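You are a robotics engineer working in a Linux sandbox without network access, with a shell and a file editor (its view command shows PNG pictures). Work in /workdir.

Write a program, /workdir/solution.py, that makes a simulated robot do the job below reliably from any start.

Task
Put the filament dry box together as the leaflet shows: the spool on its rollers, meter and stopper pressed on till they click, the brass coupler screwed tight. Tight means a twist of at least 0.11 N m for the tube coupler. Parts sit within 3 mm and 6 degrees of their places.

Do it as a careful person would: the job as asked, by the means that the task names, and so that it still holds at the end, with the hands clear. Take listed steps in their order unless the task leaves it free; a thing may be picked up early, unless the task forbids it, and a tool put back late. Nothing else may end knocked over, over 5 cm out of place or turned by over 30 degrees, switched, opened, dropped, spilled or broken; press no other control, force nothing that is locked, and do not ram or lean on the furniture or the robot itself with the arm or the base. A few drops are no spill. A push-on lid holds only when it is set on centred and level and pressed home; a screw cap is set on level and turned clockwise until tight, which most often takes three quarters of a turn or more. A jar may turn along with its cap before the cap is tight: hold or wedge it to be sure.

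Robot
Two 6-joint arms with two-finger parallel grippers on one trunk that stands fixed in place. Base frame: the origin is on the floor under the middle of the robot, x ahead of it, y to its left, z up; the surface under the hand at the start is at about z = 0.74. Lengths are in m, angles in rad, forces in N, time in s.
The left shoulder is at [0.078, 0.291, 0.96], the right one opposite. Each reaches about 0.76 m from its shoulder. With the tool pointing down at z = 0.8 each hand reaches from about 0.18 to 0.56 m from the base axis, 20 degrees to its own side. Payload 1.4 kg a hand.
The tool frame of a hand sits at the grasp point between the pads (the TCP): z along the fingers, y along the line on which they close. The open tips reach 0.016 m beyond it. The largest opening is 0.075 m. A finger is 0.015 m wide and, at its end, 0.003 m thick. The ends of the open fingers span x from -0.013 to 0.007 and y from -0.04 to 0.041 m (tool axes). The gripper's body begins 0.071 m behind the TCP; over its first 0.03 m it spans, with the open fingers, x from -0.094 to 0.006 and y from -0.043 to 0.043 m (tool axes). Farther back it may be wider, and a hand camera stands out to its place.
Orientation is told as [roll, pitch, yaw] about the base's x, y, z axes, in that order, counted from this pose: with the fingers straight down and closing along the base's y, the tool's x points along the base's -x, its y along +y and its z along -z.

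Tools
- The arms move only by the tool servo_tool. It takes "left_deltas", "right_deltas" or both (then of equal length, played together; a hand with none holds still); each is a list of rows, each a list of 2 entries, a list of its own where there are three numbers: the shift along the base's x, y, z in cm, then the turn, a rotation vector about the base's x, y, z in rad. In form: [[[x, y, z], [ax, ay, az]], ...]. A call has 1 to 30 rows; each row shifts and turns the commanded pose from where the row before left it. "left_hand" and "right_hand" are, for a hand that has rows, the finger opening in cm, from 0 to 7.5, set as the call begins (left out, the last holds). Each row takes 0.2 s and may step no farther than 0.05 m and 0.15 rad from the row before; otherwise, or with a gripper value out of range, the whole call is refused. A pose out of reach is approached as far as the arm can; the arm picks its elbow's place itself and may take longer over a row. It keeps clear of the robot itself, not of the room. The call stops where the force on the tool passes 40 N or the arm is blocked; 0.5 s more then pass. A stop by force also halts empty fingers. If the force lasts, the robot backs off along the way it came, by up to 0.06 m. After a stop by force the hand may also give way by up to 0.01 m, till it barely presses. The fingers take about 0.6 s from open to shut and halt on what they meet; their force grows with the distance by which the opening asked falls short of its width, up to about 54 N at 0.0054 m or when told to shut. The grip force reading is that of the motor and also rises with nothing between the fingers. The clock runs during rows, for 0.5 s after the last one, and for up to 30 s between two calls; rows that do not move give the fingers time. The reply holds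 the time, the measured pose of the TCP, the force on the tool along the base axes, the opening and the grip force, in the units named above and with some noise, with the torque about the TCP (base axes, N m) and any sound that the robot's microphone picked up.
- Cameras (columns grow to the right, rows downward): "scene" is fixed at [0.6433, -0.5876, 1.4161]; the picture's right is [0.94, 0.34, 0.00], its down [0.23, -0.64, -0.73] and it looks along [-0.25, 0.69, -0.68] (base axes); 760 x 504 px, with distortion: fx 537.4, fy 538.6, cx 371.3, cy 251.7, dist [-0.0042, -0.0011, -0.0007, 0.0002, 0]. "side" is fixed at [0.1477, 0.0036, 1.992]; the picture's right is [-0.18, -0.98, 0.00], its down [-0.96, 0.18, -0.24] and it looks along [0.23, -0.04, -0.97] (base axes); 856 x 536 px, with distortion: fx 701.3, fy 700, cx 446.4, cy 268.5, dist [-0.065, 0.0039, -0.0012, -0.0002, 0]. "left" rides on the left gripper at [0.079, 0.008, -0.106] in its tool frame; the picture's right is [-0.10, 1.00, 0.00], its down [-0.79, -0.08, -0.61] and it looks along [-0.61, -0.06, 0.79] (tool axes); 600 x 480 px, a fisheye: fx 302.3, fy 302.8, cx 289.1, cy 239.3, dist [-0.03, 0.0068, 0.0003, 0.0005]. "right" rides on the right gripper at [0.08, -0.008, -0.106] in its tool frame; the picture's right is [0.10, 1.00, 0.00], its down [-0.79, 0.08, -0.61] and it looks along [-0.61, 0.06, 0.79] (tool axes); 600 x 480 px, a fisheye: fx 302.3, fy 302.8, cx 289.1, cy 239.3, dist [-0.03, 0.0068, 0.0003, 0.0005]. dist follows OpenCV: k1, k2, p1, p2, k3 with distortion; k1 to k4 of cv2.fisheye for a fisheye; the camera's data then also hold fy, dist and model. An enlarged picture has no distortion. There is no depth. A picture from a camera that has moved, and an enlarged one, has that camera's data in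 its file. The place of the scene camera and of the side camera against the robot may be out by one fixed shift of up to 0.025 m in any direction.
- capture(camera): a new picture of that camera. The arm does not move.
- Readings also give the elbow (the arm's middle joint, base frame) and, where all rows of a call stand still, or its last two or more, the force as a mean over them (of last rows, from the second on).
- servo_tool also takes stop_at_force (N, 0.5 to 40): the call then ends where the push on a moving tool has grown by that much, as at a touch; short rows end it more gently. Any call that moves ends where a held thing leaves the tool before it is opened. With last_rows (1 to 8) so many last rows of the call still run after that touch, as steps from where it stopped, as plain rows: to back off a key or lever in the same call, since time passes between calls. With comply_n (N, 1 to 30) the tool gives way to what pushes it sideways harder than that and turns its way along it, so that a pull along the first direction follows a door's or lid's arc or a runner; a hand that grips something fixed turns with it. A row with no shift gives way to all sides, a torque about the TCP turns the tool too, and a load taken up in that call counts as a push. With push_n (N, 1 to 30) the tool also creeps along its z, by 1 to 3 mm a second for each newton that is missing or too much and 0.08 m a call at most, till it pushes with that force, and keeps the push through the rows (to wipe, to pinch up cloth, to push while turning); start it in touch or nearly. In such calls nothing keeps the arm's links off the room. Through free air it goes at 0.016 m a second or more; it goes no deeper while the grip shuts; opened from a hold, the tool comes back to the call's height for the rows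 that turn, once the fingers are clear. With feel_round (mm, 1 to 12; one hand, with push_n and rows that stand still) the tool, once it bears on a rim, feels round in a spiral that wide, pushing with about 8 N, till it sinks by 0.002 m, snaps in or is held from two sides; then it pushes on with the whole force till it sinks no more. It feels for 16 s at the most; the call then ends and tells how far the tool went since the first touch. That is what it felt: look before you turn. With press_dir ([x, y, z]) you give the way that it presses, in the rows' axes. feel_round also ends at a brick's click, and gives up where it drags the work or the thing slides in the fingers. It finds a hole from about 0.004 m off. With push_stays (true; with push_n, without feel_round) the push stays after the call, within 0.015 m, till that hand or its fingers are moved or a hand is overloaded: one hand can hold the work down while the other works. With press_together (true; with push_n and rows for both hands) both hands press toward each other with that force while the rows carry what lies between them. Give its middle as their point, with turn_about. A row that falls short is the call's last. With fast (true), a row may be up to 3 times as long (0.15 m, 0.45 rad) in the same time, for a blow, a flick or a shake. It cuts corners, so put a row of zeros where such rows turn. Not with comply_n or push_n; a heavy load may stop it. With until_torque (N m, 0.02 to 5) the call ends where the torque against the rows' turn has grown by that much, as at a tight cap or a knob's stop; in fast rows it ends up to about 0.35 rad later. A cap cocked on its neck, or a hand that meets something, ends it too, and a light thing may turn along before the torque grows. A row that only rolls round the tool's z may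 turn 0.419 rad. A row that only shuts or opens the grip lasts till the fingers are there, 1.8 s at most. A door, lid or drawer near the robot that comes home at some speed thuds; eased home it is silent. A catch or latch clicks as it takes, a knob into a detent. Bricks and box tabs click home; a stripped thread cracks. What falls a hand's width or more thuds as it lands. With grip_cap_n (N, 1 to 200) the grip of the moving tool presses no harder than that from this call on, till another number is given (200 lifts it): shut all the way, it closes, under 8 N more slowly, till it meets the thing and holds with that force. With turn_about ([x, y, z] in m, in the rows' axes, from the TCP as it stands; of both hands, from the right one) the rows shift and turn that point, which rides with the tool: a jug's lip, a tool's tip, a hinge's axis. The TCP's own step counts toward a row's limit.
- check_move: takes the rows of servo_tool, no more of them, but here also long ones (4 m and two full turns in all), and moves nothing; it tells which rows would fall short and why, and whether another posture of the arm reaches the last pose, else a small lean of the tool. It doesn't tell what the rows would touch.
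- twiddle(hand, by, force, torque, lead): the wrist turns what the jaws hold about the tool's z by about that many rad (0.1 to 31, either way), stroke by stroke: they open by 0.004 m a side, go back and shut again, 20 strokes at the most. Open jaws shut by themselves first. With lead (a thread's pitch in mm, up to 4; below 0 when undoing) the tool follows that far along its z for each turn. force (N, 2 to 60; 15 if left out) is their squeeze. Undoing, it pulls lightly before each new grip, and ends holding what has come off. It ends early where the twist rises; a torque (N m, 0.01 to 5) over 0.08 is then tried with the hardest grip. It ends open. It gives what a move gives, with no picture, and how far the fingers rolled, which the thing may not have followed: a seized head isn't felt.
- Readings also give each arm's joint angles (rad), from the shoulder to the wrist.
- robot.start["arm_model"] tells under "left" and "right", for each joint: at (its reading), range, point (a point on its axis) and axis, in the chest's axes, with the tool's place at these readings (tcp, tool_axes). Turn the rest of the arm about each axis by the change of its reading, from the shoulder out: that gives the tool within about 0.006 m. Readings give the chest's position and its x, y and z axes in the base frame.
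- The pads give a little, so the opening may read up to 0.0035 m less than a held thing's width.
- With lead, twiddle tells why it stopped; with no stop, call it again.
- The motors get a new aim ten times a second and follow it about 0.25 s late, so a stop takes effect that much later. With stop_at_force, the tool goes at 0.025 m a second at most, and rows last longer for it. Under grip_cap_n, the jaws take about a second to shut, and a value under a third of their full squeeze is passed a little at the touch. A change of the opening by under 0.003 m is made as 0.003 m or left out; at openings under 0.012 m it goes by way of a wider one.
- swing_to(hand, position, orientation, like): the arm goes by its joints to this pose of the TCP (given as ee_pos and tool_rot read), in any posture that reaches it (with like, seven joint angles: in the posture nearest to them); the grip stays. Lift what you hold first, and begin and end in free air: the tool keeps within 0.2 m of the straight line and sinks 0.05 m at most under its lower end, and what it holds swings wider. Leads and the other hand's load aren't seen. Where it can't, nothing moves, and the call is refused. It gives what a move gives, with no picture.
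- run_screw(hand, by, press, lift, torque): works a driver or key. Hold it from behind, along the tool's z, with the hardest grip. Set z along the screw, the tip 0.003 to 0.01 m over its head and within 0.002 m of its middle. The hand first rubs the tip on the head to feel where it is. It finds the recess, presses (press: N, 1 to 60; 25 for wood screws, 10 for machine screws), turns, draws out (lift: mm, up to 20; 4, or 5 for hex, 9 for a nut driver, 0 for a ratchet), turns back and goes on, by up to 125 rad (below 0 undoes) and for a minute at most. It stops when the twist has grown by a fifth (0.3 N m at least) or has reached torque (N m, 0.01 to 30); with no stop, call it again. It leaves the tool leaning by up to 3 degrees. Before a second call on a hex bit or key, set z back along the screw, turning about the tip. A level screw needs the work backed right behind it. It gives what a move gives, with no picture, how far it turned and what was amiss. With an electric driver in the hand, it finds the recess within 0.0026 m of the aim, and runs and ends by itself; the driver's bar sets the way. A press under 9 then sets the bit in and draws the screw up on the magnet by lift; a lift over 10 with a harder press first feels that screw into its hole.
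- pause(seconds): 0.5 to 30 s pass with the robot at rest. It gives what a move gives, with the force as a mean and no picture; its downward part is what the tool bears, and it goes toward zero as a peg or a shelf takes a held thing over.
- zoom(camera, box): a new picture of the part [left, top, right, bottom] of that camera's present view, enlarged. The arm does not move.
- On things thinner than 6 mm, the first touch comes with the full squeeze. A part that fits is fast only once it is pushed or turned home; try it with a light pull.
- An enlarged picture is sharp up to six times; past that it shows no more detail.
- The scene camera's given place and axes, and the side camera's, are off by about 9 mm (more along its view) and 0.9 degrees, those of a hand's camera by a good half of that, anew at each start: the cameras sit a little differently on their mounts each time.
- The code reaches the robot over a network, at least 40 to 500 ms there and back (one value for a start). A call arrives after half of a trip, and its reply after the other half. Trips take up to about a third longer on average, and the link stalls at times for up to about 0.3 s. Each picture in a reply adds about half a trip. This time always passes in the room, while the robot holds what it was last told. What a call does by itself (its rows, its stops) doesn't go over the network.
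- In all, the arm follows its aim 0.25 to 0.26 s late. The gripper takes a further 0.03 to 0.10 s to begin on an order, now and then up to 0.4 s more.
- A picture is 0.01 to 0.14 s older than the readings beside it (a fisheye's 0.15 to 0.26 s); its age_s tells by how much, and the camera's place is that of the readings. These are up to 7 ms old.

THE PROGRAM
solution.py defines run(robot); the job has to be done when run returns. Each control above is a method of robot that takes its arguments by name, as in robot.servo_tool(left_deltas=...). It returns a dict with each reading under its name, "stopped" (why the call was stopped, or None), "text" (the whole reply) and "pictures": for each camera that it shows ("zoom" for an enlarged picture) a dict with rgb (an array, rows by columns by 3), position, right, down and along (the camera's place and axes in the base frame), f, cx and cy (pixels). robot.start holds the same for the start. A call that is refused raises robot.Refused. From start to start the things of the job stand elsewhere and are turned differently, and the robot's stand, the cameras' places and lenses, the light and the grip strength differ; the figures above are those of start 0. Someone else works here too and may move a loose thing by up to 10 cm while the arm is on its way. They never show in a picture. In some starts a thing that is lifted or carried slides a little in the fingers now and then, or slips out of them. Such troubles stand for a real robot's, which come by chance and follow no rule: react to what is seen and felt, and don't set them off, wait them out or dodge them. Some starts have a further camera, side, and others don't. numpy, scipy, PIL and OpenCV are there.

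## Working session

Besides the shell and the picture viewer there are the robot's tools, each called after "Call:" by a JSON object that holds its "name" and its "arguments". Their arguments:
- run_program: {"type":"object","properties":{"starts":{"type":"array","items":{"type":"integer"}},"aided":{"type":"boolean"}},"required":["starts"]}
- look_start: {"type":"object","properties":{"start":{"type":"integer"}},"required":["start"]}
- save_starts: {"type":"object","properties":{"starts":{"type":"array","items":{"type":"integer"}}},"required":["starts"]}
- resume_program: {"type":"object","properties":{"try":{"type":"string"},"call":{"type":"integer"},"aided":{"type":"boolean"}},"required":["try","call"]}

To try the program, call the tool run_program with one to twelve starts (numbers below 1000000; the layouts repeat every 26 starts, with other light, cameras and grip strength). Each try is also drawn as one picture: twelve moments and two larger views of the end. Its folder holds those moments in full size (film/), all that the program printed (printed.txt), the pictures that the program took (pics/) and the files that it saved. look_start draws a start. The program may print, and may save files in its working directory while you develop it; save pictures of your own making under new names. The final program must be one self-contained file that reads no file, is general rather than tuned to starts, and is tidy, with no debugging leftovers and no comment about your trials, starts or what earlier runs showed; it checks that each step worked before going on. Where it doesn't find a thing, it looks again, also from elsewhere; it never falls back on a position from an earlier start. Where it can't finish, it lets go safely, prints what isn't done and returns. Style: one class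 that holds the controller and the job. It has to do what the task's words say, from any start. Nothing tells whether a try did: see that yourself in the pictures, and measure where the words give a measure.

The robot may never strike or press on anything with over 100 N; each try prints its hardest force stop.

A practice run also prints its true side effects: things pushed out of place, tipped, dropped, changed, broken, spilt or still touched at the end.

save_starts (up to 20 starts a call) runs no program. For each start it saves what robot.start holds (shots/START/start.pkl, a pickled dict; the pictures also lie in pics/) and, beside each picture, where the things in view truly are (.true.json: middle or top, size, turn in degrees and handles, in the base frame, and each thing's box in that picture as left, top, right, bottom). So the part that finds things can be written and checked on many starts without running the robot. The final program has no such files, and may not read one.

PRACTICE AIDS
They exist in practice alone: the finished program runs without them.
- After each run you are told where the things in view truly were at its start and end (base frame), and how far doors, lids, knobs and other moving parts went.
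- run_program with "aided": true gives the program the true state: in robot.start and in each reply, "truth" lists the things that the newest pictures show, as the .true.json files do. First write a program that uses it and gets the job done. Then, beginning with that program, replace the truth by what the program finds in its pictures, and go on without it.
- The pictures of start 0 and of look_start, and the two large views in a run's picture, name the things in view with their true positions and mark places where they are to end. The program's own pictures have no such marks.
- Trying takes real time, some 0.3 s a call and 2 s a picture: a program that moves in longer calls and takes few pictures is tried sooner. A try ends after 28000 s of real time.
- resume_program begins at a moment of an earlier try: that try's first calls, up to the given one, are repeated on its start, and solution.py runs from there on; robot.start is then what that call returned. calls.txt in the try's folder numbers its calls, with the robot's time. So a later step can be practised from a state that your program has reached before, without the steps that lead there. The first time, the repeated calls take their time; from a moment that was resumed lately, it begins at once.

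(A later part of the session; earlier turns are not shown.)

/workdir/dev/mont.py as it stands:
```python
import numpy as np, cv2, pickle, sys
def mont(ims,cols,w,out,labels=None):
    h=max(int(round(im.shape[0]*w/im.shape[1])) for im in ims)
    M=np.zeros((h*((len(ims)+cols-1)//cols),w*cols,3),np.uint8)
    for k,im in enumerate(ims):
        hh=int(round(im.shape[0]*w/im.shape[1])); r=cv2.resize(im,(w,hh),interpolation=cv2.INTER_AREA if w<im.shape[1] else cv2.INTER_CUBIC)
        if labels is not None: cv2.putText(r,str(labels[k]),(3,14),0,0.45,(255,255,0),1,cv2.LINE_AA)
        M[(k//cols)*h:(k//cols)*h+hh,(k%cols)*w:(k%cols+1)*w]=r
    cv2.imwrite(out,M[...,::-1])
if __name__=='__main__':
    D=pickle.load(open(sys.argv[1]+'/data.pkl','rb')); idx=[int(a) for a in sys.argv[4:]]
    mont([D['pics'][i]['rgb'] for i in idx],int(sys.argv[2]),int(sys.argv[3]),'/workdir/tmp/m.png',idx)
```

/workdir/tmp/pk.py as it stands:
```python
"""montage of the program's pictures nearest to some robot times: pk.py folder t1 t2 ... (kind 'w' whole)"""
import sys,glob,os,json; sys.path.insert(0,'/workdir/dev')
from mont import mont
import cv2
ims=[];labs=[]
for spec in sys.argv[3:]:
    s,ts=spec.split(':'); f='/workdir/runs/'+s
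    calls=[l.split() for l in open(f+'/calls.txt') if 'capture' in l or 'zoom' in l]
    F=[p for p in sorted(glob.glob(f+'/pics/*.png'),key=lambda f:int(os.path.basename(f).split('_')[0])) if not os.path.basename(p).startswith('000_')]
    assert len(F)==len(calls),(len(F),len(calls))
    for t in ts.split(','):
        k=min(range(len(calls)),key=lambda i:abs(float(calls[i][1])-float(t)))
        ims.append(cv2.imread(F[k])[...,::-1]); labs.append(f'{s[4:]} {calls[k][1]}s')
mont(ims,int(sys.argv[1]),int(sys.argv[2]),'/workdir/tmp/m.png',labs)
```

View /workdir/tmp/m.png

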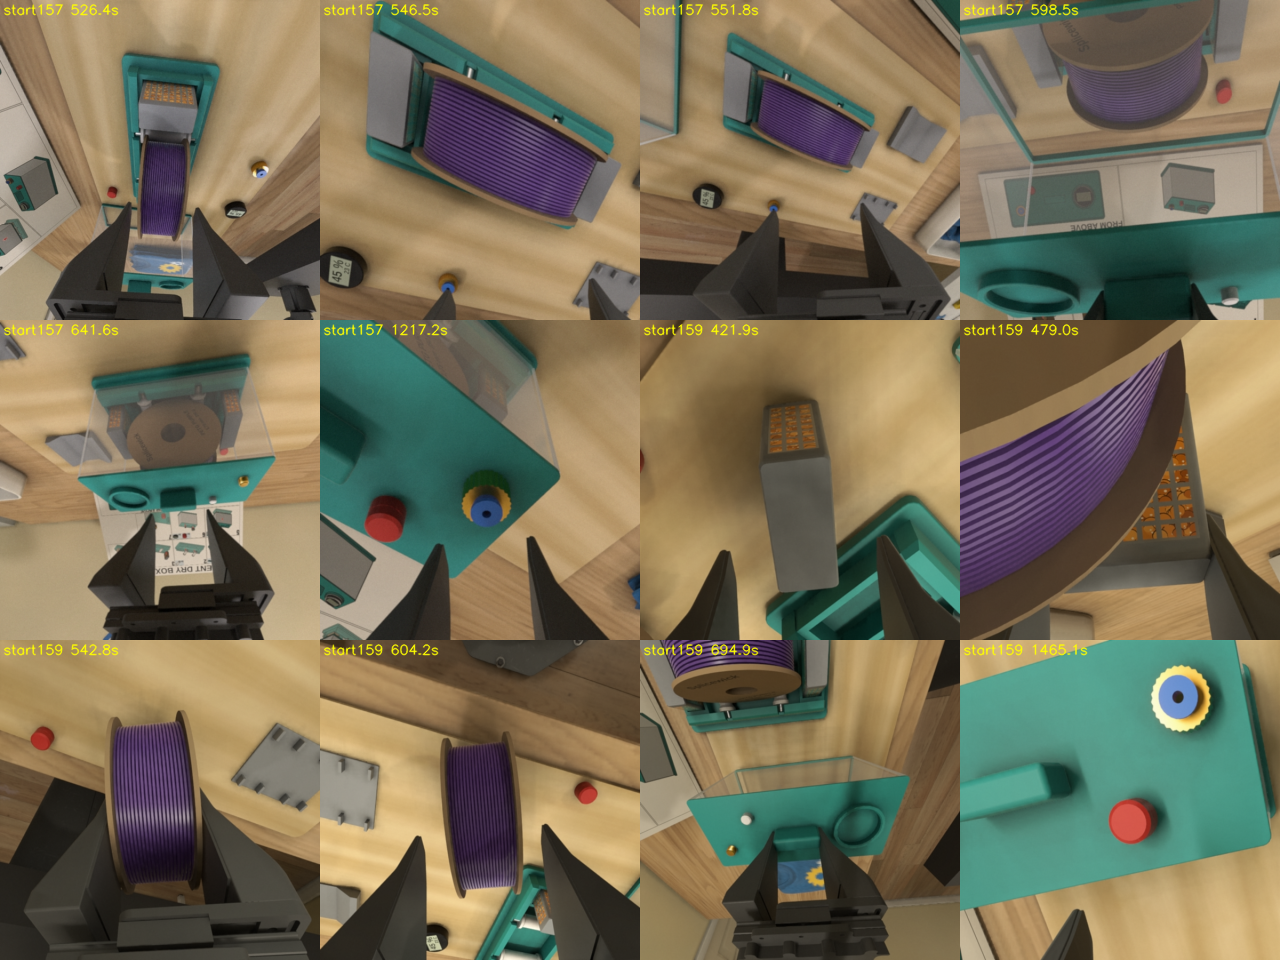

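```bash
cd /workdir
sed -n 38,140p runs/050_start153/calls.txt | awk '{printf "%s:%d%s ",$1,$2,substr($4,1,2)}'; grep "capture\|zoom" runs/050_start153/calls.txt | awk '$2>130 && $2<430 {printf "%d ",$2}'; python3 tmp/pk.py 5 256 050_start153:145,152,160,180,188,195,230,250,258,285,293,320,330,365,375,385,400,408,935,950
```

```text
38:102ca 39:109se 40:111se 41:148se 42:151se 43:151zo 44:154se 45:155se 46:157se 47:157zo 48:159se 49:160se 50:161se 51:162sw 52:163se 53:164se 54:167se 55:190se 56:190zo 57:193se 58:194se 59:195zo 60:196se 61:197sw 62:198se 63:199se 64:201se 65:225se 66:225zo 67:227se 68:228se 69:230se 70:253se 71:253zo 72:255se 73:256se 74:258se 75:259zo 76:260se 77:261se 78:262sw 79:263se 80:264se 81:267se 82:288se 83:288zo 84:290se 85:291se 86:293se 87:295se 88:295zo 89:296se 90:297se 91:298sw 92:299se 93:301se 94:303se 95:325se 96:325zo 97:327se 98:328se 99:330se 100:330zo 101:332se 102:333se 103:334sw 104:335se 105:336se 106:339se 107:361se 108:361zo 109:363se 110:364se 111:366se 112:366zo 113:368se 114:369se 115:370se 116:372se 117:373se 118:375se 119:377se 120:377zo 121:383se 122:383zo 123:386se 124:388se 125:389se 126:391se 127:392se 128:394se 129:395zo 130:405se 131:409se 132:410sw 133:414se 134:414zo 135:416se 136:418se 137:418zo 138:420se 139:423se 140:423zo 151 157 190 195 225 253 259 288 295 325 330 361 366 377 383 395 414 418 423 
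```

View /workdir/tmp/m.png

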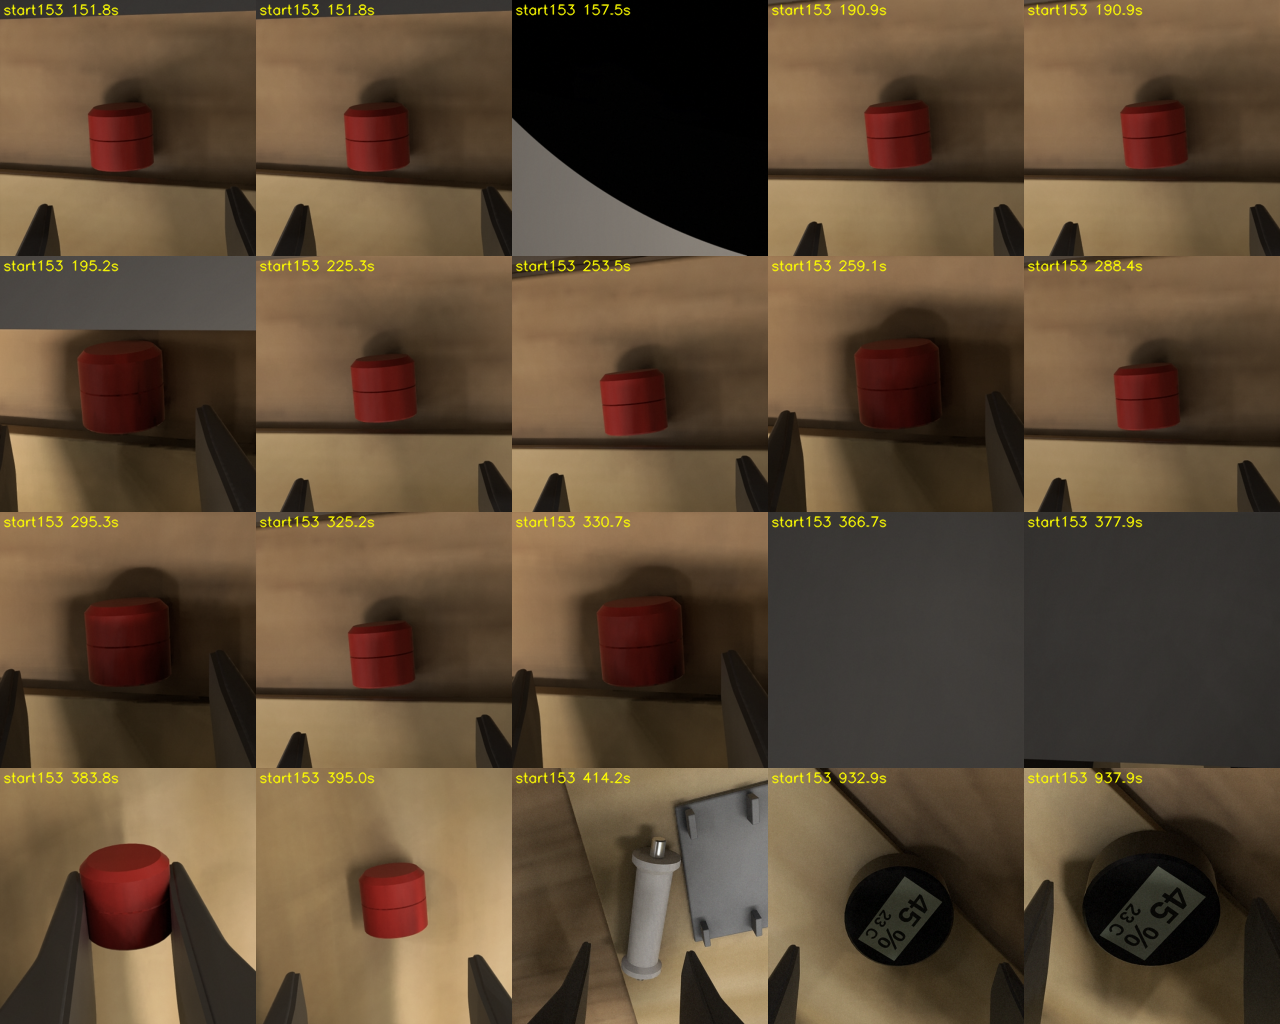

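```bash
cd /workdir; cat bak/sol_dev.py; cp bak/sol_dev.py solution.py; cat dev/sum.sh
```

```text
import sys; sys.path.insert(0,'/workdir/dev')
from devjob import *
class X(Dev):
    def survey(s):
        super().survey(); s.save("survey")
    @contextlib.contextmanager
    def trying(s):
        with super().trying():
            try: yield
            except ValueError: traceback.print_exc(file=sys.stdout); raise
def run(robot):
    sys.stdout=open('log.txt','w',buffering=1)
    job=X(Tap(robot))
    try: job.run()
    except Exception: traceback.print_exc(file=sys.stdout)
    finally: job.robot.save(); job.save('end'); print('CPU',time.process_time(),'RSS',__import__('resource').getrusage(0).ru_maxrss//1024)
#!/bin/bash
# summary of a run: dev/sum.sh 029 [starts]
r=$1; shift; for d in ${@:-$(ls -d runs/${r}_start* | sed 's/.*start//')}; do echo "== $d"; grep -E "TAKE|PRESS|Trying|FIND|INSPECT|Giving|Not done|MOVED|Traceback|Error|put together" runs/${r}_start$d/log.txt | sed -E 's/^\[([0-9]+) [0-9]+s\] +/\1 /; s/ cost ([0-9.]+)( width [0-9]+)? tilt / \1\//; s/TAKE //; s/ to (base|hood)//; s/ left/ L/; s/ right/ R/; s/Trying again: /!! /; s/ from \[\[.*//; s/INSPECT .*,.*/INSP*/; s/cartridge /car/; s/roller /rol/' | cut -c1-90 | uniq -c | sed -E 's/^ +1 //; s/^ +([0-9]+) /\1x /' | paste -sd'|' | cut -c1-${W:-1500}; done
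```

Call:
{"name": "run_program", "arguments": {"starts": [153,179,164,165,166,167,168,169,170,171,172,173], "aided": true}}

```text
start 153: the program ran to its end; ended at 1375 s after 672 calls; force stops 0; side effects: none; picture: runs/051_start153/film.png
truly, at the start (base frame, m): roller base middle [0.39, -0.061, 0.76], turned -91.0 degrees; spool roller middle [0.417, -0.367, 0.75], turned -80.0 degrees; desiccant cartridge middle [0.489, -0.076, 0.775], turned -81.0 degrees; spool roller middle [0.288, -0.326, 0.756], turned 70.0 degrees; desiccant cartridge middle [0.226, 0.114, 0.775], turned -66.0 degrees; sample spool middle [0.437, -0.262, 0.809], turned -91.0 degrees; clear hood middle [0.411, 0.138, 0.829], turned -162.0 degrees; humidity meter middle [0.226, 0.005, 0.754], turned 9.0 degrees; outlet stopper middle [0.195, -0.201, 0.748], turned -89.0 degrees; tube coupler middle [0.237, 0.197, 0.755], turned 130.0 degrees; dry box kit board middle [0.36, -0.06, 0.743], turned -91.0 degrees; roller rest middle [0.281, -0.254, 0.752], turned -91.0 degrees; spool cradle middle [0.437, -0.262, 0.753], turned -91.0 degrees; folded blue t-shirt middle [0.355, 0.395, 0.771], turned -89.0 degrees; dry box leaflet middle [0.644, -0.132, 0.873], turned -90.0 degrees; folded blue t-shirt middle [0.365, 0.4, 0.75], turned -91.0 degrees
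truly, at the end (base frame, m): roller base middle [0.388, -0.063, 0.76], turned -92.0 degrees; spool roller middle [0.388, -0.099, 0.768], turned -92.0 degrees; desiccant cartridge middle [0.386, -0.14, 0.783], turned -92.0 degrees; spool roller middle [0.39, -0.026, 0.768], turned 88.0 degrees; desiccant cartridge middle [0.39, 0.015, 0.783], turned -92.0 degrees; sample spool middle [0.388, -0.063, 0.825], turned -92.0 degrees; clear hood middle [0.388, -0.063, 0.837], turned -92.0 degrees; humidity meter middle [0.39, -0.001, 0.905], turned -93.0 degrees; outlet stopper middle [0.364, -0.108, 0.905], turned 85.0 degrees; tube coupler middle [0.401, -0.14, 0.906], turned 104.0 degrees; blue t-shirt middle [0.388, -0.549, 0.777], its own corners (two of the hem, then the upper outer ends) [[0.364, -0.578, 0.745], [0.375, -0.519, 0.745], [0.358, -0.46, 0.745], [0.434, -0.595, 0.745]], the middle of its top edge [0.402, -0.522, 0.804], 19% lying open; shirt basket middle [0.38, -0.54, 0.77], turned -90.0 degrees; folded blue t-shirt middle [0.355, 0.395, 0.771], turned -89.0 degrees; folded blue t-shirt middle [0.365, 0.4, 0.75], turned -91.0 degrees; roller rest middle [0.281, -0.255, 0.752], turned -91.0 degrees; spool cradle middle [0.437, -0.261, 0.753], turned -91.0 degrees

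start 179: the program ran to its end; ended at 1570 s after 836 calls; force stops 0; side effects: none; picture: runs/051_start179/film.png
truly, at the start (base frame, m): roller base middle [0.39, -0.061, 0.76], turned -91.0 degrees; spool roller middle [0.417, -0.367, 0.75], turned -80.0 degrees; desiccant cartridge middle [0.489, -0.077, 0.775], turned -81.0 degrees; spool roller middle [0.288, -0.326, 0.756], turned 70.0 degrees; desiccant cartridge middle [0.226, 0.114, 0.775], turned -66.0 degrees; sample spool middle [0.437, -0.262, 0.809], turned -91.0 degrees; clear hood middle [0.411, 0.138, 0.829], turned -162.0 degrees; humidity meter middle [0.226, 0.005, 0.754], turned 9.0 degrees; outlet stopper middle [0.195, -0.201, 0.748], turned -89.0 degrees; tube coupler middle [0.237, 0.196, 0.755], turned 130.0 degrees; roller rest middle [0.281, -0.254, 0.752], turned -91.0 degrees; dry box kit board middle [0.36, -0.061, 0.743], turned -91.0 degrees; spool cradle middle [0.437, -0.262, 0.753], turned -91.0 degrees; folded blue t-shirt middle [0.355, 0.395, 0.771], turned -89.0 degrees; folded blue t-shirt middle [0.365, 0.399, 0.75], turned -91.0 degrees; dry box leaflet middle [0.644, -0.132, 0.873], turned -90.0 degrees
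truly, at the end (base frame, m): roller base middle [0.395, -0.057, 0.76], turned -92.0 degrees; spool roller middle [0.394, -0.094, 0.768], turned -92.0 degrees; desiccant cartridge middle [0.392, -0.135, 0.783], turned -92.0 degrees; spool roller middle [0.395, -0.021, 0.768], turned 88.0 degrees; desiccant cartridge middle [0.397, 0.021, 0.783], turned -92.0 degrees; sample spool middle [0.394, -0.057, 0.825], turned -92.0 degrees; clear hood middle [0.395, -0.058, 0.837], turned -92.0 degrees; humidity meter middle [0.398, 0.004, 0.905], turned -92.0 degrees; outlet stopper middle [0.372, -0.103, 0.905], turned 33.0 degrees; tube coupler middle [0.409, -0.134, 0.906], turned -106.0 degrees; blue t-shirt middle [0.388, -0.549, 0.777], its own corners (two of the hem, then the upper outer ends) [[0.364, -0.578, 0.745], [0.375, -0.519, 0.745], [0.358, -0.46, 0.745], [0.434, -0.595, 0.745]], the middle of its top edge [0.402, -0.522, 0.804], 19% lying open; shirt basket middle [0.38, -0.54, 0.77], turned -90.0 degrees; folded blue t-shirt middle [0.355, 0.395, 0.771], turned -89.0 degrees; folded blue t-shirt middle [0.365, 0.399, 0.75], turned -91.0 degrees; roller rest middle [0.282, -0.254, 0.752], turned -91.0 degrees; spool cradle middle [0.438, -0.261, 0.753], turned -91.0 degrees

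start 164: the program ran to its end; ended at 1792 s after 861 calls; force stops 0; side effects: none; picture: runs/051_start164/film.png
truly, at the start (base frame, m): roller base middle [0.385, -0.045, 0.76], turned -88.0 degrees; spool roller middle [0.343, -0.349, 0.753], turned -151.0 degrees; desiccant cartridge middle [0.474, -0.018, 0.775], turned -100.0 degrees; spool roller middle [0.278, -0.387, 0.751], turned 101.0 degrees; desiccant cartridge middle [0.537, -0.189, 0.762], turned 172.0 degrees; sample spool middle [0.433, -0.364, 0.8], turned -79.0 degrees; clear hood middle [0.352, 0.199, 0.829], turned -175.0 degrees; humidity meter middle [0.195, -0.172, 0.752], turned -43.0 degrees; outlet stopper middle [0.184, 0.027, 0.748], turned 101.0 degrees; tube coupler middle [0.219, 0.211, 0.755], turned -39.0 degrees; dry box kit board middle [0.355, -0.046, 0.743], turned -88.0 degrees; roller rest middle [0.284, -0.243, 0.752], turned -88.0 degrees; spool cradle middle [0.44, -0.244, 0.753], turned -88.0 degrees; folded blue t-shirt middle [0.355, 0.395, 0.771], turned -89.0 degrees; folded blue t-shirt middle [0.365, 0.4, 0.75], turned -91.0 degrees; dry box leaflet middle [0.676, -0.023, 0.873], turned -98.0 degrees
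truly, at the end (base frame, m): roller base middle [0.385, -0.045, 0.76], turned -91.0 degrees; spool roller middle [0.386, -0.009, 0.768], turned -91.0 degrees; desiccant cartridge middle [0.384, -0.123, 0.783], turned -90.0 degrees; spool roller middle [0.384, -0.082, 0.768], turned 89.0 degrees; desiccant cartridge middle [0.386, 0.032, 0.783], turned 89.0 degrees; sample spool middle [0.384, -0.045, 0.825], turned 89.0 degrees; clear hood middle [0.385, -0.045, 0.837], turned -91.0 degrees; humidity meter middle [0.386, 0.017, 0.905], turned -91.0 degrees; outlet stopper middle [0.362, -0.09, 0.905], turned 159.0 degrees; tube coupler middle [0.399, -0.121, 0.906], turned -57.0 degrees; blue t-shirt middle [0.388, -0.556, 0.776], its own corners (two of the hem, then the upper outer ends) [[0.364, -0.584, 0.745], [0.375, -0.525, 0.745], [0.36, -0.465, 0.745], [0.433, -0.602, 0.745]], the middle of its top edge [0.402, -0.53, 0.803], 19% lying open; folded blue t-shirt middle [0.355, 0.395, 0.771], turned -89.0 degrees; shirt basket middle [0.38, -0.546, 0.77], turned -91.0 degrees; folded blue t-shirt middle [0.365, 0.4, 0.75], turned -91.0 degrees; roller rest middle [0.284, -0.243, 0.752], turned -88.0 degrees; spool cradle middle [0.44, -0.244, 0.753], turned -88.0 degrees

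start 165: the program ran to its end; ended at 1584 s after 918 calls; force stops 0; side effects: none; picture: runs/051_start165/film.png
truly, at the start (base frame, m): roller base middle [0.563, 0.04, 0.76], turned -93.0 degrees; spool roller middle [0.434, -0.166, 0.759], turned -90.0 degrees; desiccant cartridge middle [0.655, -0.076, 0.775], turned -87.0 degrees; spool roller middle [0.435, -0.318, 0.75], turned 161.0 degrees; desiccant cartridge middle [0.423, -0.117, 0.775], turned -75.0 degrees; sample spool middle [0.58, -0.335, 0.795], turned -163.0 degrees; clear hood middle [0.52, 0.221, 0.829], turned -10.0 degrees; humidity meter middle [0.381, 0.063, 0.754], turned 11.0 degrees; outlet stopper middle [0.365, -0.018, 0.754], turned 46.0 degrees; tube coupler middle [0.365, 0.158, 0.755], turned 85.0 degrees; roller rest middle [0.434, -0.195, 0.752], turned -90.0 degrees; dry box kit board middle [0.51, 0.0, 0.743], turned -90.0 degrees; spool cradle middle [0.59, -0.2, 0.753], turned -90.0 degrees; folded blue t-shirt middle [0.505, 0.446, 0.771], turned -89.0 degrees; folded blue t-shirt middle [0.515, 0.45, 0.75], turned -91.0 degrees
truly, at the end (base frame, m): roller base middle [0.564, 0.036, 0.76], turned -93.0 degrees; spool roller middle [0.567, 0.073, 0.768], turned 87.0 degrees; desiccant cartridge middle [0.569, 0.115, 0.783], turned -93.0 degrees; spool roller middle [0.564, 0.0, 0.768], turned 87.0 degrees; desiccant cartridge middle [0.561, -0.042, 0.783], turned -92.0 degrees; sample spool middle [0.565, 0.036, 0.825], turned -93.0 degrees; clear hood middle [0.564, 0.037, 0.837], turned 87.0 degrees; humidity meter middle [0.56, -0.025, 0.905], turned 86.0 degrees; outlet stopper middle [0.588, 0.082, 0.905], turned 106.0 degrees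; tube coupler middle [0.552, 0.114, 0.906], turned 36.0 degrees; folded blue t-shirt middle [0.505, 0.446, 0.771], turned -89.0 degrees; folded blue t-shirt middle [0.515, 0.45, 0.75], turned -91.0 degrees; blue t-shirt middle [0.538, -0.502, 0.776], its own corners (two of the hem, then the upper outer ends) [[0.514, -0.53, 0.745], [0.525, -0.471, 0.745], [0.509, -0.411, 0.745], [0.584, -0.547, 0.745]], the middle of its top edge [0.552, -0.475, 0.804], 19% lying open; shirt basket middle [0.531, -0.492, 0.77], turned -90.0 degrees; roller rest middle [0.439, -0.199, 0.752], turned -90.0 degrees

start 166: the program ran to its end; ended at 1399 s after 681 calls; force stops 0; side effects: none; picture: runs/051_start166/film.png
truly, at the start (base frame, m): roller base middle [0.487, -0.064, 0.76], turned 120.0 degrees; spool roller middle [0.427, -0.358, 0.754], turned -10.0 degrees; desiccant cartridge middle [0.242, 0.054, 0.772], turned -127.0 degrees; spool roller middle [0.415, -0.236, 0.756], turned -151.0 degrees; desiccant cartridge middle [0.292, -0.149, 0.775], turned -25.0 degrees; sample spool middle [0.49, -0.25, 0.809], turned -90.0 degrees; clear hood middle [0.435, 0.155, 0.829], turned 0.0 degrees; humidity meter middle [0.27, -0.334, 0.754], turned -155.0 degrees; outlet stopper middle [0.245, 0.175, 0.748], turned 94.0 degrees; tube coupler middle [0.458, 0.079, 0.755], turned -166.0 degrees; roller rest middle [0.334, -0.245, 0.752], turned -90.0 degrees; dry box kit board middle [0.41, -0.05, 0.743], turned -90.0 degrees; spool cradle middle [0.49, -0.25, 0.753], turned -90.0 degrees; folded blue t-shirt middle [0.405, 0.395, 0.771], turned -89.0 degrees; folded blue t-shirt middle [0.415, 0.399, 0.75], turned -91.0 degrees; dry box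 leaflet middle [0.711, -0.065, 0.873], turned -89.0 degrees
truly, at the end (base frame, m): roller base middle [0.491, -0.064, 0.76], turned 119.0 degrees; spool roller middle [0.509, -0.096, 0.768], turned 119.0 degrees; desiccant cartridge middle [0.453, 0.004, 0.783], turned 119.0 degrees; spool roller middle [0.474, -0.032, 0.768], turned 119.0 degrees; desiccant cartridge middle [0.529, -0.132, 0.783], turned -62.0 degrees; sample spool middle [0.491, -0.064, 0.825], turned 119.0 degrees; clear hood middle [0.49, -0.064, 0.837], turned -62.0 degrees; humidity meter middle [0.461, -0.009, 0.905], turned -60.0 degrees; outlet stopper middle [0.493, -0.115, 0.905], turned -55.0 degrees; tube coupler middle [0.541, -0.123, 0.906], turned -59.0 degrees; blue t-shirt middle [0.438, -0.549, 0.777], its own corners (two of the hem, then the upper outer ends) [[0.414, -0.578, 0.745], [0.425, -0.519, 0.745], [0.408, -0.46, 0.745], [0.484, -0.595, 0.745]], the middle of its top edge [0.452, -0.522, 0.804], 19% lying open; shirt basket middle [0.43, -0.54, 0.77], turned -90.0 degrees; folded blue t-shirt middle [0.405, 0.395, 0.771], turned -89.0 degrees; folded blue t-shirt middle [0.415, 0.399, 0.75], turned -91.0 degrees; roller rest middle [0.335, -0.245, 0.752], turned -90.0 degrees; spool cradle middle [0.49, -0.25, 0.753], turned -90.0 degrees

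start 167: the program ran to its end; ended at 2774 s after 685 calls; force stops 0; side effects: none; picture: runs/051_start167/film.png
truly, at the start (base frame, m): roller base middle [0.536, 0.006, 0.76], turned -85.0 degrees; spool roller middle [0.469, -0.174, 0.756], turned -164.0 degrees; desiccant cartridge middle [0.335, -0.005, 0.775], turned 146.0 degrees; spool roller middle [0.551, -0.318, 0.75], turned -119.0 degrees; desiccant cartridge middle [0.284, 0.133, 0.751], turned 44.0 degrees; sample spool middle [0.537, -0.19, 0.809], turned -91.0 degrees; clear hood middle [0.492, 0.217, 0.829], turned -1.0 degrees; humidity meter middle [0.301, -0.083, 0.752], turned 133.0 degrees; outlet stopper middle [0.296, -0.181, 0.748], turned -84.0 degrees; tube coupler middle [0.377, 0.293, 0.755], turned -80.0 degrees; blue t-shirt middle [0.488, -0.499, 0.777], its own corners (two of the hem, then the upper outer ends) [[0.464, -0.528, 0.745], [0.475, -0.469, 0.745], [0.458, -0.41, 0.745], [0.534, -0.545, 0.745]], the middle of its top edge [0.502, -0.472, 0.804], 19% lying open; dry box kit board middle [0.462, 0.012, 0.743], turned -91.0 degrees; shirt basket middle [0.48, -0.49, 0.77], turned -90.0 degrees; roller rest middle [0.381, -0.181, 0.752], turned -91.0 degrees; folded blue t-shirt middle [0.455, 0.445, 0.771], turned -89.0 degrees; folded blue t-shirt middle [0.465, 0.449, 0.75], turned -91.0 degrees
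truly, at the end (base frame, m): roller base middle [0.54, 0.008, 0.76], turned -87.0 degrees; spool roller middle [0.543, -0.028, 0.768], turned 94.0 degrees; desiccant cartridge middle [0.335, -0.005, 0.775], turned 146.0 degrees; spool roller middle [0.538, 0.044, 0.768], turned -87.0 degrees; desiccant cartridge middle [0.436, 0.009, 0.757], turned 93.0 degrees; sample spool middle [0.537, -0.189, 0.809], turned -91.0 degrees; clear hood middle [0.493, 0.217, 0.829], turned -1.0 degrees; humidity meter middle [0.301, -0.083, 0.752], turned 133.0 degrees; outlet stopper middle [0.296, -0.181, 0.748], turned -84.0 degrees; tube coupler middle [0.377, 0.293, 0.755], turned -80.0 degrees; folded blue t-shirt middle [0.455, 0.445, 0.771], turned -89.0 degrees; folded blue t-shirt middle [0.465, 0.449, 0.75], turned -91.0 degrees; blue t-shirt middle [0.488, -0.499, 0.777], its own corners (two of the hem, then the upper outer ends) [[0.464, -0.528, 0.745], [0.475, -0.469, 0.745], [0.458, -0.41, 0.745], [0.534, -0.545, 0.745]], the middle of its top edge [0.502, -0.472, 0.804], 19% lying open; shirt basket middle [0.48, -0.49, 0.77], turned -90.0 degrees; roller rest middle [0.381, -0.181, 0.752], turned -91.0 degrees

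start 168: the program ran to its end; ended at 1056 s after 613 calls; force stops 0; side effects: none; picture: runs/051_start168/film.png
truly, at the start (base frame, m): roller base middle [0.384, -0.154, 0.76], turned -63.0 degrees; spool roller middle [0.33, -0.308, 0.759], turned -91.0 degrees; desiccant cartridge middle [0.55, -0.089, 0.775], turned 145.0 degrees; spool roller middle [0.385, -0.434, 0.753], turned -19.0 degrees; desiccant cartridge middle [0.27, -0.424, 0.775], turned -129.0 degrees; sample spool middle [0.486, -0.345, 0.809], turned -91.0 degrees; clear hood middle [0.438, 0.061, 0.829], turned -1.0 degrees; humidity meter middle [0.252, -0.218, 0.753], turned 82.0 degrees; outlet stopper middle [0.547, -0.201, 0.754], turned -154.0 degrees; tube coupler middle [0.295, -0.011, 0.755], turned 180.0 degrees; roller rest middle [0.33, -0.337, 0.752], turned -91.0 degrees; dry box kit board middle [0.409, -0.144, 0.743], turned -91.0 degrees; spool cradle middle [0.486, -0.345, 0.753], turned -91.0 degrees; folded blue t-shirt middle [0.405, 0.295, 0.771], turned -89.0 degrees; folded blue t-shirt middle [0.415, 0.3, 0.75], turned -91.0 degrees; blue t-shirt middle [0.438, -0.649, 0.777], its own corners (two of the hem, then the upper outer ends) [[0.414, -0.678, 0.745], [0.425, -0.619, 0.745], [0.408, -0.56, 0.745], [0.484, -0.695, 0.745]], the middle of its top edge [0.452, -0.622, 0.804], 19% lying open
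truly, at the end (base frame, m): roller base middle [0.383, -0.156, 0.76], turned -65.0 degrees; spool roller middle [0.368, -0.122, 0.768], turned -65.0 degrees; desiccant cartridge middle [0.35, -0.084, 0.783], turned 115.0 degrees; spool roller middle [0.4, -0.188, 0.768], turned 115.0 degrees; desiccant cartridge middle [0.418, -0.226, 0.783], turned -65.0 degrees; sample spool middle [0.384, -0.156, 0.825], turned 115.0 degrees; clear hood middle [0.384, -0.156, 0.837], turned -65.0 degrees; humidity meter middle [0.358, -0.1, 0.905], turned -63.0 degrees; outlet stopper middle [0.383, -0.207, 0.905], turned -60.0 degrees; tube coupler middle [0.431, -0.218, 0.906], turned 41.0 degrees; roller rest middle [0.329, -0.338, 0.752], turned -91.0 degrees; blue t-shirt middle [0.438, -0.649, 0.777], its own corners (two of the hem, then the upper outer ends) [[0.414, -0.678, 0.745], [0.425, -0.619, 0.745], [0.408, -0.56, 0.745], [0.484, -0.695, 0.745]], the middle of its top edge [0.452, -0.622, 0.804], 19% lying open; shirt basket middle [0.43, -0.64, 0.77], turned -90.0 degrees; folded blue t-shirt middle [0.405, 0.295, 0.771], turned -89.0 degrees; folded blue t-shirt middle [0.415, 0.3, 0.75], turned -91.0 degrees; spool cradle middle [0.485, -0.345, 0.753], turned -91.0 degrees

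start 169: the program ran to its end; ended at 1309 s after 729 calls; force stops 0; side effects: none; picture: runs/051_start169/film.png
truly, at the start (base frame, m): roller base middle [0.437, 0.079, 0.76], turned 91.0 degrees; spool roller middle [0.418, -0.252, 0.754], turned -167.0 degrees; desiccant cartridge middle [0.548, 0.09, 0.775], turned 150.0 degrees; spool roller middle [0.287, -0.153, 0.758], turned -83.0 degrees; desiccant cartridge middle [0.295, 0.287, 0.775], turned -148.0 degrees; sample spool middle [0.49, -0.15, 0.809], turned -90.0 degrees; clear hood middle [0.435, 0.255, 0.829], turned 0.0 degrees; humidity meter middle [0.423, -0.092, 0.754], turned -92.0 degrees; outlet stopper middle [0.268, 0.009, 0.754], turned -7.0 degrees; tube coupler middle [0.249, 0.186, 0.752], turned -67.0 degrees; blue t-shirt middle [0.438, -0.449, 0.777], its own corners (two of the hem, then the upper outer ends) [[0.414, -0.478, 0.745], [0.425, -0.419, 0.745], [0.408, -0.36, 0.745], [0.484, -0.495, 0.745]], the middle of its top edge [0.452, -0.422, 0.804], 19% lying open; shirt basket middle [0.43, -0.44, 0.77], turned -90.0 degrees; folded blue t-shirt middle [0.405, 0.495, 0.771], turned -89.0 degrees; folded blue t-shirt middle [0.415, 0.5, 0.75], turned -91.0 degrees; roller rest middle [0.334, -0.145, 0.752], turned -90.0 degrees; dry box kit board middle [0.41, 0.05, 0.743], turned -90.0 degrees
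truly, at the end (base frame, m): roller base middle [0.436, 0.079, 0.76], turned 91.0 degrees; spool roller middle [0.438, 0.043, 0.768], turned -89.0 degrees; desiccant cartridge middle [0.438, 0.001, 0.783], turned 91.0 degrees; spool roller middle [0.437, 0.116, 0.768], turned 91.0 degrees; desiccant cartridge middle [0.435, 0.157, 0.783], turned -90.0 degrees; sample spool middle [0.436, 0.079, 0.825], turned -89.0 degrees; clear hood middle [0.436, 0.08, 0.837], turned 90.0 degrees; humidity meter middle [0.437, 0.018, 0.905], turned 90.0 degrees; outlet stopper middle [0.458, 0.126, 0.905], turned 41.0 degrees; tube coupler middle [0.42, 0.156, 0.906], turned 120.0 degrees; folded blue t-shirt middle [0.405, 0.495, 0.771], turned -89.0 degrees; folded blue t-shirt middle [0.415, 0.5, 0.75], turned -91.0 degrees; blue t-shirt middle [0.438, -0.449, 0.777], its own corners (two of the hem, then the upper outer ends) [[0.414, -0.478, 0.745], [0.425, -0.419, 0.745], [0.408, -0.36, 0.745], [0.484, -0.495, 0.745]], the middle of its top edge [0.452, -0.422, 0.804], 19% lying open; shirt basket middle [0.43, -0.44, 0.77], turned -90.0 degrees; roller rest middle [0.334, -0.146, 0.752], turned -89.0 degrees

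start 170: the program ran to its end; ended at 1904 s after 1018 calls; force stops 0; side effects: none; picture: runs/051_start170/film.png
truly, at the start (base frame, m): roller base middle [0.418, 0.008, 0.76], turned -175.0 degrees; spool roller middle [0.307, -0.29, 0.753], turned 6.0 degrees; desiccant cartridge middle [0.273, 0.072, 0.775], turned -26.0 degrees; spool roller middle [0.228, -0.265, 0.755], turned 159.0 degrees; desiccant cartridge middle [0.403, 0.106, 0.775], turned -29.0 degrees; sample spool middle [0.441, -0.197, 0.809], turned -89.0 degrees; clear hood middle [0.393, 0.231, 0.829], turned 10.0 degrees; humidity meter middle [0.199, 0.22, 0.753], turned -8.0 degrees; outlet stopper middle [0.218, 0.02, 0.754], turned 31.0 degrees; tube coupler middle [0.271, 0.125, 0.755], turned 80.0 degrees; roller rest middle [0.286, -0.194, 0.752], turned -89.0 degrees; dry box kit board middle [0.357, 0.001, 0.743], turned -89.0 degrees; folded blue t-shirt middle [0.355, 0.445, 0.771], turned -89.0 degrees; folded blue t-shirt middle [0.365, 0.449, 0.75], turned -91.0 degrees; spool cradle middle [0.441, -0.197, 0.753], turned -89.0 degrees; dry box leaflet middle [0.677, 0.069, 0.873], turned -85.0 degrees
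truly, at the end (base frame, m): roller base middle [0.444, -0.028, 0.76], turned -176.0 degrees; spool roller middle [0.407, -0.03, 0.768], turned 4.0 degrees; desiccant cartridge middle [0.521, -0.022, 0.783], turned -175.0 degrees; spool roller middle [0.48, -0.025, 0.768], turned 4.0 degrees; desiccant cartridge middle [0.366, -0.034, 0.783], turned -175.0 degrees; sample spool middle [0.444, -0.028, 0.825], turned 4.0 degrees; clear hood middle [0.444, -0.028, 0.837], turned -176.0 degrees; humidity meter middle [0.506, -0.024, 0.905], turned -176.0 degrees; outlet stopper middle [0.396, -0.009, 0.905], turned -84.0 degrees; tube coupler middle [0.369, -0.049, 0.906], turned 86.0 degrees; blue t-shirt middle [0.388, -0.499, 0.777], its own corners (two of the hem, then the upper outer ends) [[0.364, -0.528, 0.745], [0.375, -0.469, 0.745], [0.358, -0.41, 0.745], [0.434, -0.545, 0.745]], the middle of its top edge [0.402, -0.472, 0.804], 19% lying open; folded blue t-shirt middle [0.355, 0.445, 0.771], turned -89.0 degrees; shirt basket middle [0.38, -0.49, 0.77], turned -90.0 degrees; folded blue t-shirt middle [0.365, 0.449, 0.75], turned -91.0 degrees; roller rest middle [0.287, -0.194, 0.752], turned -89.0 degrees; spool cradle middle [0.442, -0.198, 0.753], turned -89.0 degrees

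start 171: the program ran to its end; ended at 1257 s after 620 calls; force stops 0; side effects: none; picture: runs/051_start171/film.png
truly, at the start (base frame, m): roller base middle [0.44, 0.0, 0.76], turned -90.0 degrees; spool roller middle [0.441, -0.323, 0.75], turned -63.0 degrees; desiccant cartridge middle [0.534, 0.032, 0.775], turned -9.0 degrees; spool roller middle [0.351, -0.333, 0.75], turned 102.0 degrees; desiccant cartridge middle [0.343, -0.105, 0.775], turned 134.0 degrees; sample spool middle [0.49, -0.2, 0.809], turned -90.0 degrees; clear hood middle [0.478, 0.206, 0.829], turned -6.0 degrees; humidity meter middle [0.246, 0.175, 0.752], turned -99.0 degrees; outlet stopper middle [0.267, 0.098, 0.754], turned 20.0 degrees; tube coupler middle [0.391, 0.294, 0.752], turned -23.0 degrees; roller rest middle [0.334, -0.195, 0.752], turned -90.0 degrees; dry box kit board middle [0.41, 0.0, 0.743], turned -90.0 degrees; spool cradle middle [0.49, -0.2, 0.753], turned -90.0 degrees; folded blue t-shirt middle [0.405, 0.445, 0.771], turned -89.0 degrees; folded blue t-shirt middle [0.415, 0.449, 0.75], turned -91.0 degrees; dry box leaflet middle [0.718, 0.007, 0.873], turned -92.0 degrees
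truly, at the end (base frame, m): roller base middle [0.442, -0.005, 0.76], turned -91.0 degrees; spool roller middle [0.443, 0.032, 0.768], turned -91.0 degrees; desiccant cartridge middle [0.442, -0.083, 0.783], turned -91.0 degrees; spool roller middle [0.441, -0.041, 0.768], turned 89.0 degrees; desiccant cartridge middle [0.443, 0.074, 0.783], turned 89.0 degrees; sample spool middle [0.444, -0.005, 0.825], turned -91.0 degrees; clear hood middle [0.442, -0.005, 0.837], turned 89.0 degrees; humidity meter middle [0.441, -0.067, 0.905], turned 89.0 degrees; outlet stopper middle [0.465, 0.041, 0.905], turned 53.0 degrees; tube coupler middle [0.428, 0.072, 0.906], turned -114.0 degrees; folded blue t-shirt middle [0.405, 0.445, 0.771], turned -89.0 degrees; blue t-shirt middle [0.438, -0.499, 0.777], its own corners (two of the hem, then the upper outer ends) [[0.414, -0.528, 0.745], [0.425, -0.469, 0.745], [0.408, -0.41, 0.745], [0.484, -0.545, 0.745]], the middle of its top edge [0.452, -0.472, 0.804], 19% lying open; folded blue t-shirt middle [0.415, 0.449, 0.75], turned -91.0 degrees; shirt basket middle [0.43, -0.49, 0.77], turned -90.0 degrees; roller rest middle [0.334, -0.195, 0.752], turned -90.0 degrees; spool cradle middle [0.49, -0.2, 0.753], turned -90.0 degrees

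start 172: the program ran to its end; ended at 1699 s after 741 calls; force stops 0; side effects: none; picture: runs/051_start172/film.png
truly, at the start (base frame, m): roller base middle [0.475, -0.106, 0.76], turned -89.0 degrees; spool roller middle [0.372, -0.274, 0.759], turned -89.0 degrees; desiccant cartridge middle [0.344, -0.153, 0.775], turned 2.0 degrees; spool roller middle [0.369, -0.411, 0.754], turned 160.0 degrees; desiccant cartridge middle [0.323, -0.009, 0.775], turned 170.0 degrees; sample spool middle [0.561, -0.437, 0.795], turned 13.0 degrees; clear hood middle [0.466, 0.099, 0.829], turned 1.0 degrees; humidity meter middle [0.57, -0.157, 0.754], turned 127.0 degrees; outlet stopper middle [0.606, -0.048, 0.748], turned 92.0 degrees; tube coupler middle [0.297, -0.126, 0.755], turned -143.0 degrees; dry box kit board middle [0.445, -0.106, 0.743], turned -89.0 degrees; roller rest middle [0.373, -0.303, 0.752], turned -89.0 degrees; spool cradle middle [0.529, -0.305, 0.753], turned -89.0 degrees; folded blue t-shirt middle [0.455, 0.345, 0.771], turned -89.0 degrees; folded blue t-shirt middle [0.465, 0.35, 0.75], turned -91.0 degrees
truly, at the end (base frame, m): roller base middle [0.419, -0.076, 0.76], turned -90.0 degrees; spool roller middle [0.42, -0.039, 0.768], turned -90.0 degrees; desiccant cartridge middle [0.419, -0.154, 0.783], turned -90.0 degrees; spool roller middle [0.42, -0.112, 0.768], turned 90.0 degrees; desiccant cartridge middle [0.42, 0.003, 0.783], turned 89.0 degrees; sample spool middle [0.421, -0.076, 0.825], turned -90.0 degrees; clear hood middle [0.419, -0.076, 0.837], turned -91.0 degrees; humidity meter middle [0.42, -0.014, 0.905], turned -91.0 degrees; outlet stopper middle [0.397, -0.122, 0.905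], turned 48.0 degrees; tube coupler middle [0.434, -0.153, 0.906], turned 44.0 degrees; folded blue t-shirt middle [0.455, 0.345, 0.771], turned -89.0 degrees; roller rest middle [0.373, -0.303, 0.752], turned -89.0 degrees; blue t-shirt middle [0.488, -0.602, 0.776], its own corners (two of the hem, then the upper outer ends) [[0.464, -0.63, 0.745], [0.475, -0.571, 0.745], [0.459, -0.512, 0.745], [0.534, -0.648, 0.745]], the middle of its top edge [0.502, -0.576, 0.804], 19% lying open; shirt basket middle [0.48, -0.592, 0.77], turned -91.0 degrees; folded blue t-shirt middle [0.465, 0.35, 0.75], turned -91.0 degrees; spool cradle middle [0.529, -0.305, 0.753], turned -89.0 degrees

start 173: the program ran to its end; ended at 1115 s after 655 calls; force stops 0; side effects: none; picture: runs/051_start173/film.png
truly, at the start (base frame, m): roller base middle [0.446, -0.18, 0.76], turned -88.0 degrees; spool roller middle [0.422, -0.342, 0.756], turned 164.0 degrees; desiccant cartridge middle [0.25, -0.246, 0.772], turned -54.0 degrees; spool roller middle [0.376, -0.48, 0.753], turned 15.0 degrees; desiccant cartridge middle [0.538, -0.094, 0.775], turned -155.0 degrees; sample spool middle [0.504, -0.378, 0.809], turned -88.0 degrees; clear hood middle [0.433, 0.025, 0.829], turned 2.0 degrees; humidity meter middle [0.254, 0.059, 0.753], turned -87.0 degrees; outlet stopper middle [0.273, -0.125, 0.754], turned -75.0 degrees; tube coupler middle [0.505, -0.043, 0.755], turned 76.0 degrees; roller rest middle [0.348, -0.378, 0.752], turned -88.0 degrees; dry box kit board middle [0.416, -0.181, 0.743], turned -88.0 degrees; spool cradle middle [0.504, -0.378, 0.753], turned -88.0 degrees; folded blue t-shirt middle [0.405, 0.295, 0.771], turned -89.0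 degrees; folded blue t-shirt middle [0.415, 0.3, 0.75], turned -91.0 degrees
truly, at the end (base frame, m): roller base middle [0.445, -0.18, 0.76], turned -90.0 degrees; spool roller middle [0.445, -0.217, 0.768], turned -90.0 degrees; desiccant cartridge middle [0.447, -0.102, 0.783], turned -90.0 degrees; spool roller middle [0.446, -0.144, 0.768], turned 90.0 degrees; desiccant cartridge middle [0.444, -0.258, 0.783], turned 90.0 degrees; sample spool middle [0.444, -0.18, 0.825], turned 90.0 degrees; clear hood middle [0.445, -0.181, 0.837], turned -91.0 degrees; humidity meter middle [0.446, -0.119, 0.905], turned -91.0 degrees; outlet stopper middle [0.423, -0.226, 0.905], turned -37.0 degrees; tube coupler middle [0.46, -0.257, 0.906], turned 36.0 degrees; roller rest middle [0.347, -0.378, 0.752], turned -88.0 degrees; blue t-shirt middle [0.438, -0.649, 0.777], its own corners (two of the hem, then the upper outer ends) [[0.414, -0.678, 0.745], [0.425, -0.619, 0.745], [0.408, -0.56, 0.745], [0.484, -0.695, 0.745]], the middle of its top edge [0.452, -0.622, 0.804], 19% lying open; shirt basket middle [0.43, -0.64, 0.77], turned -90.0 degrees; folded blue t-shirt middle [0.405, 0.295, 0.771], turned -89.0 degrees; folded blue t-shirt middle [0.415, 0.3, 0.75], turned -91.0 degrees; spool cradle middle [0.503, -0.377, 0.753], turned -88.0 degrees
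```

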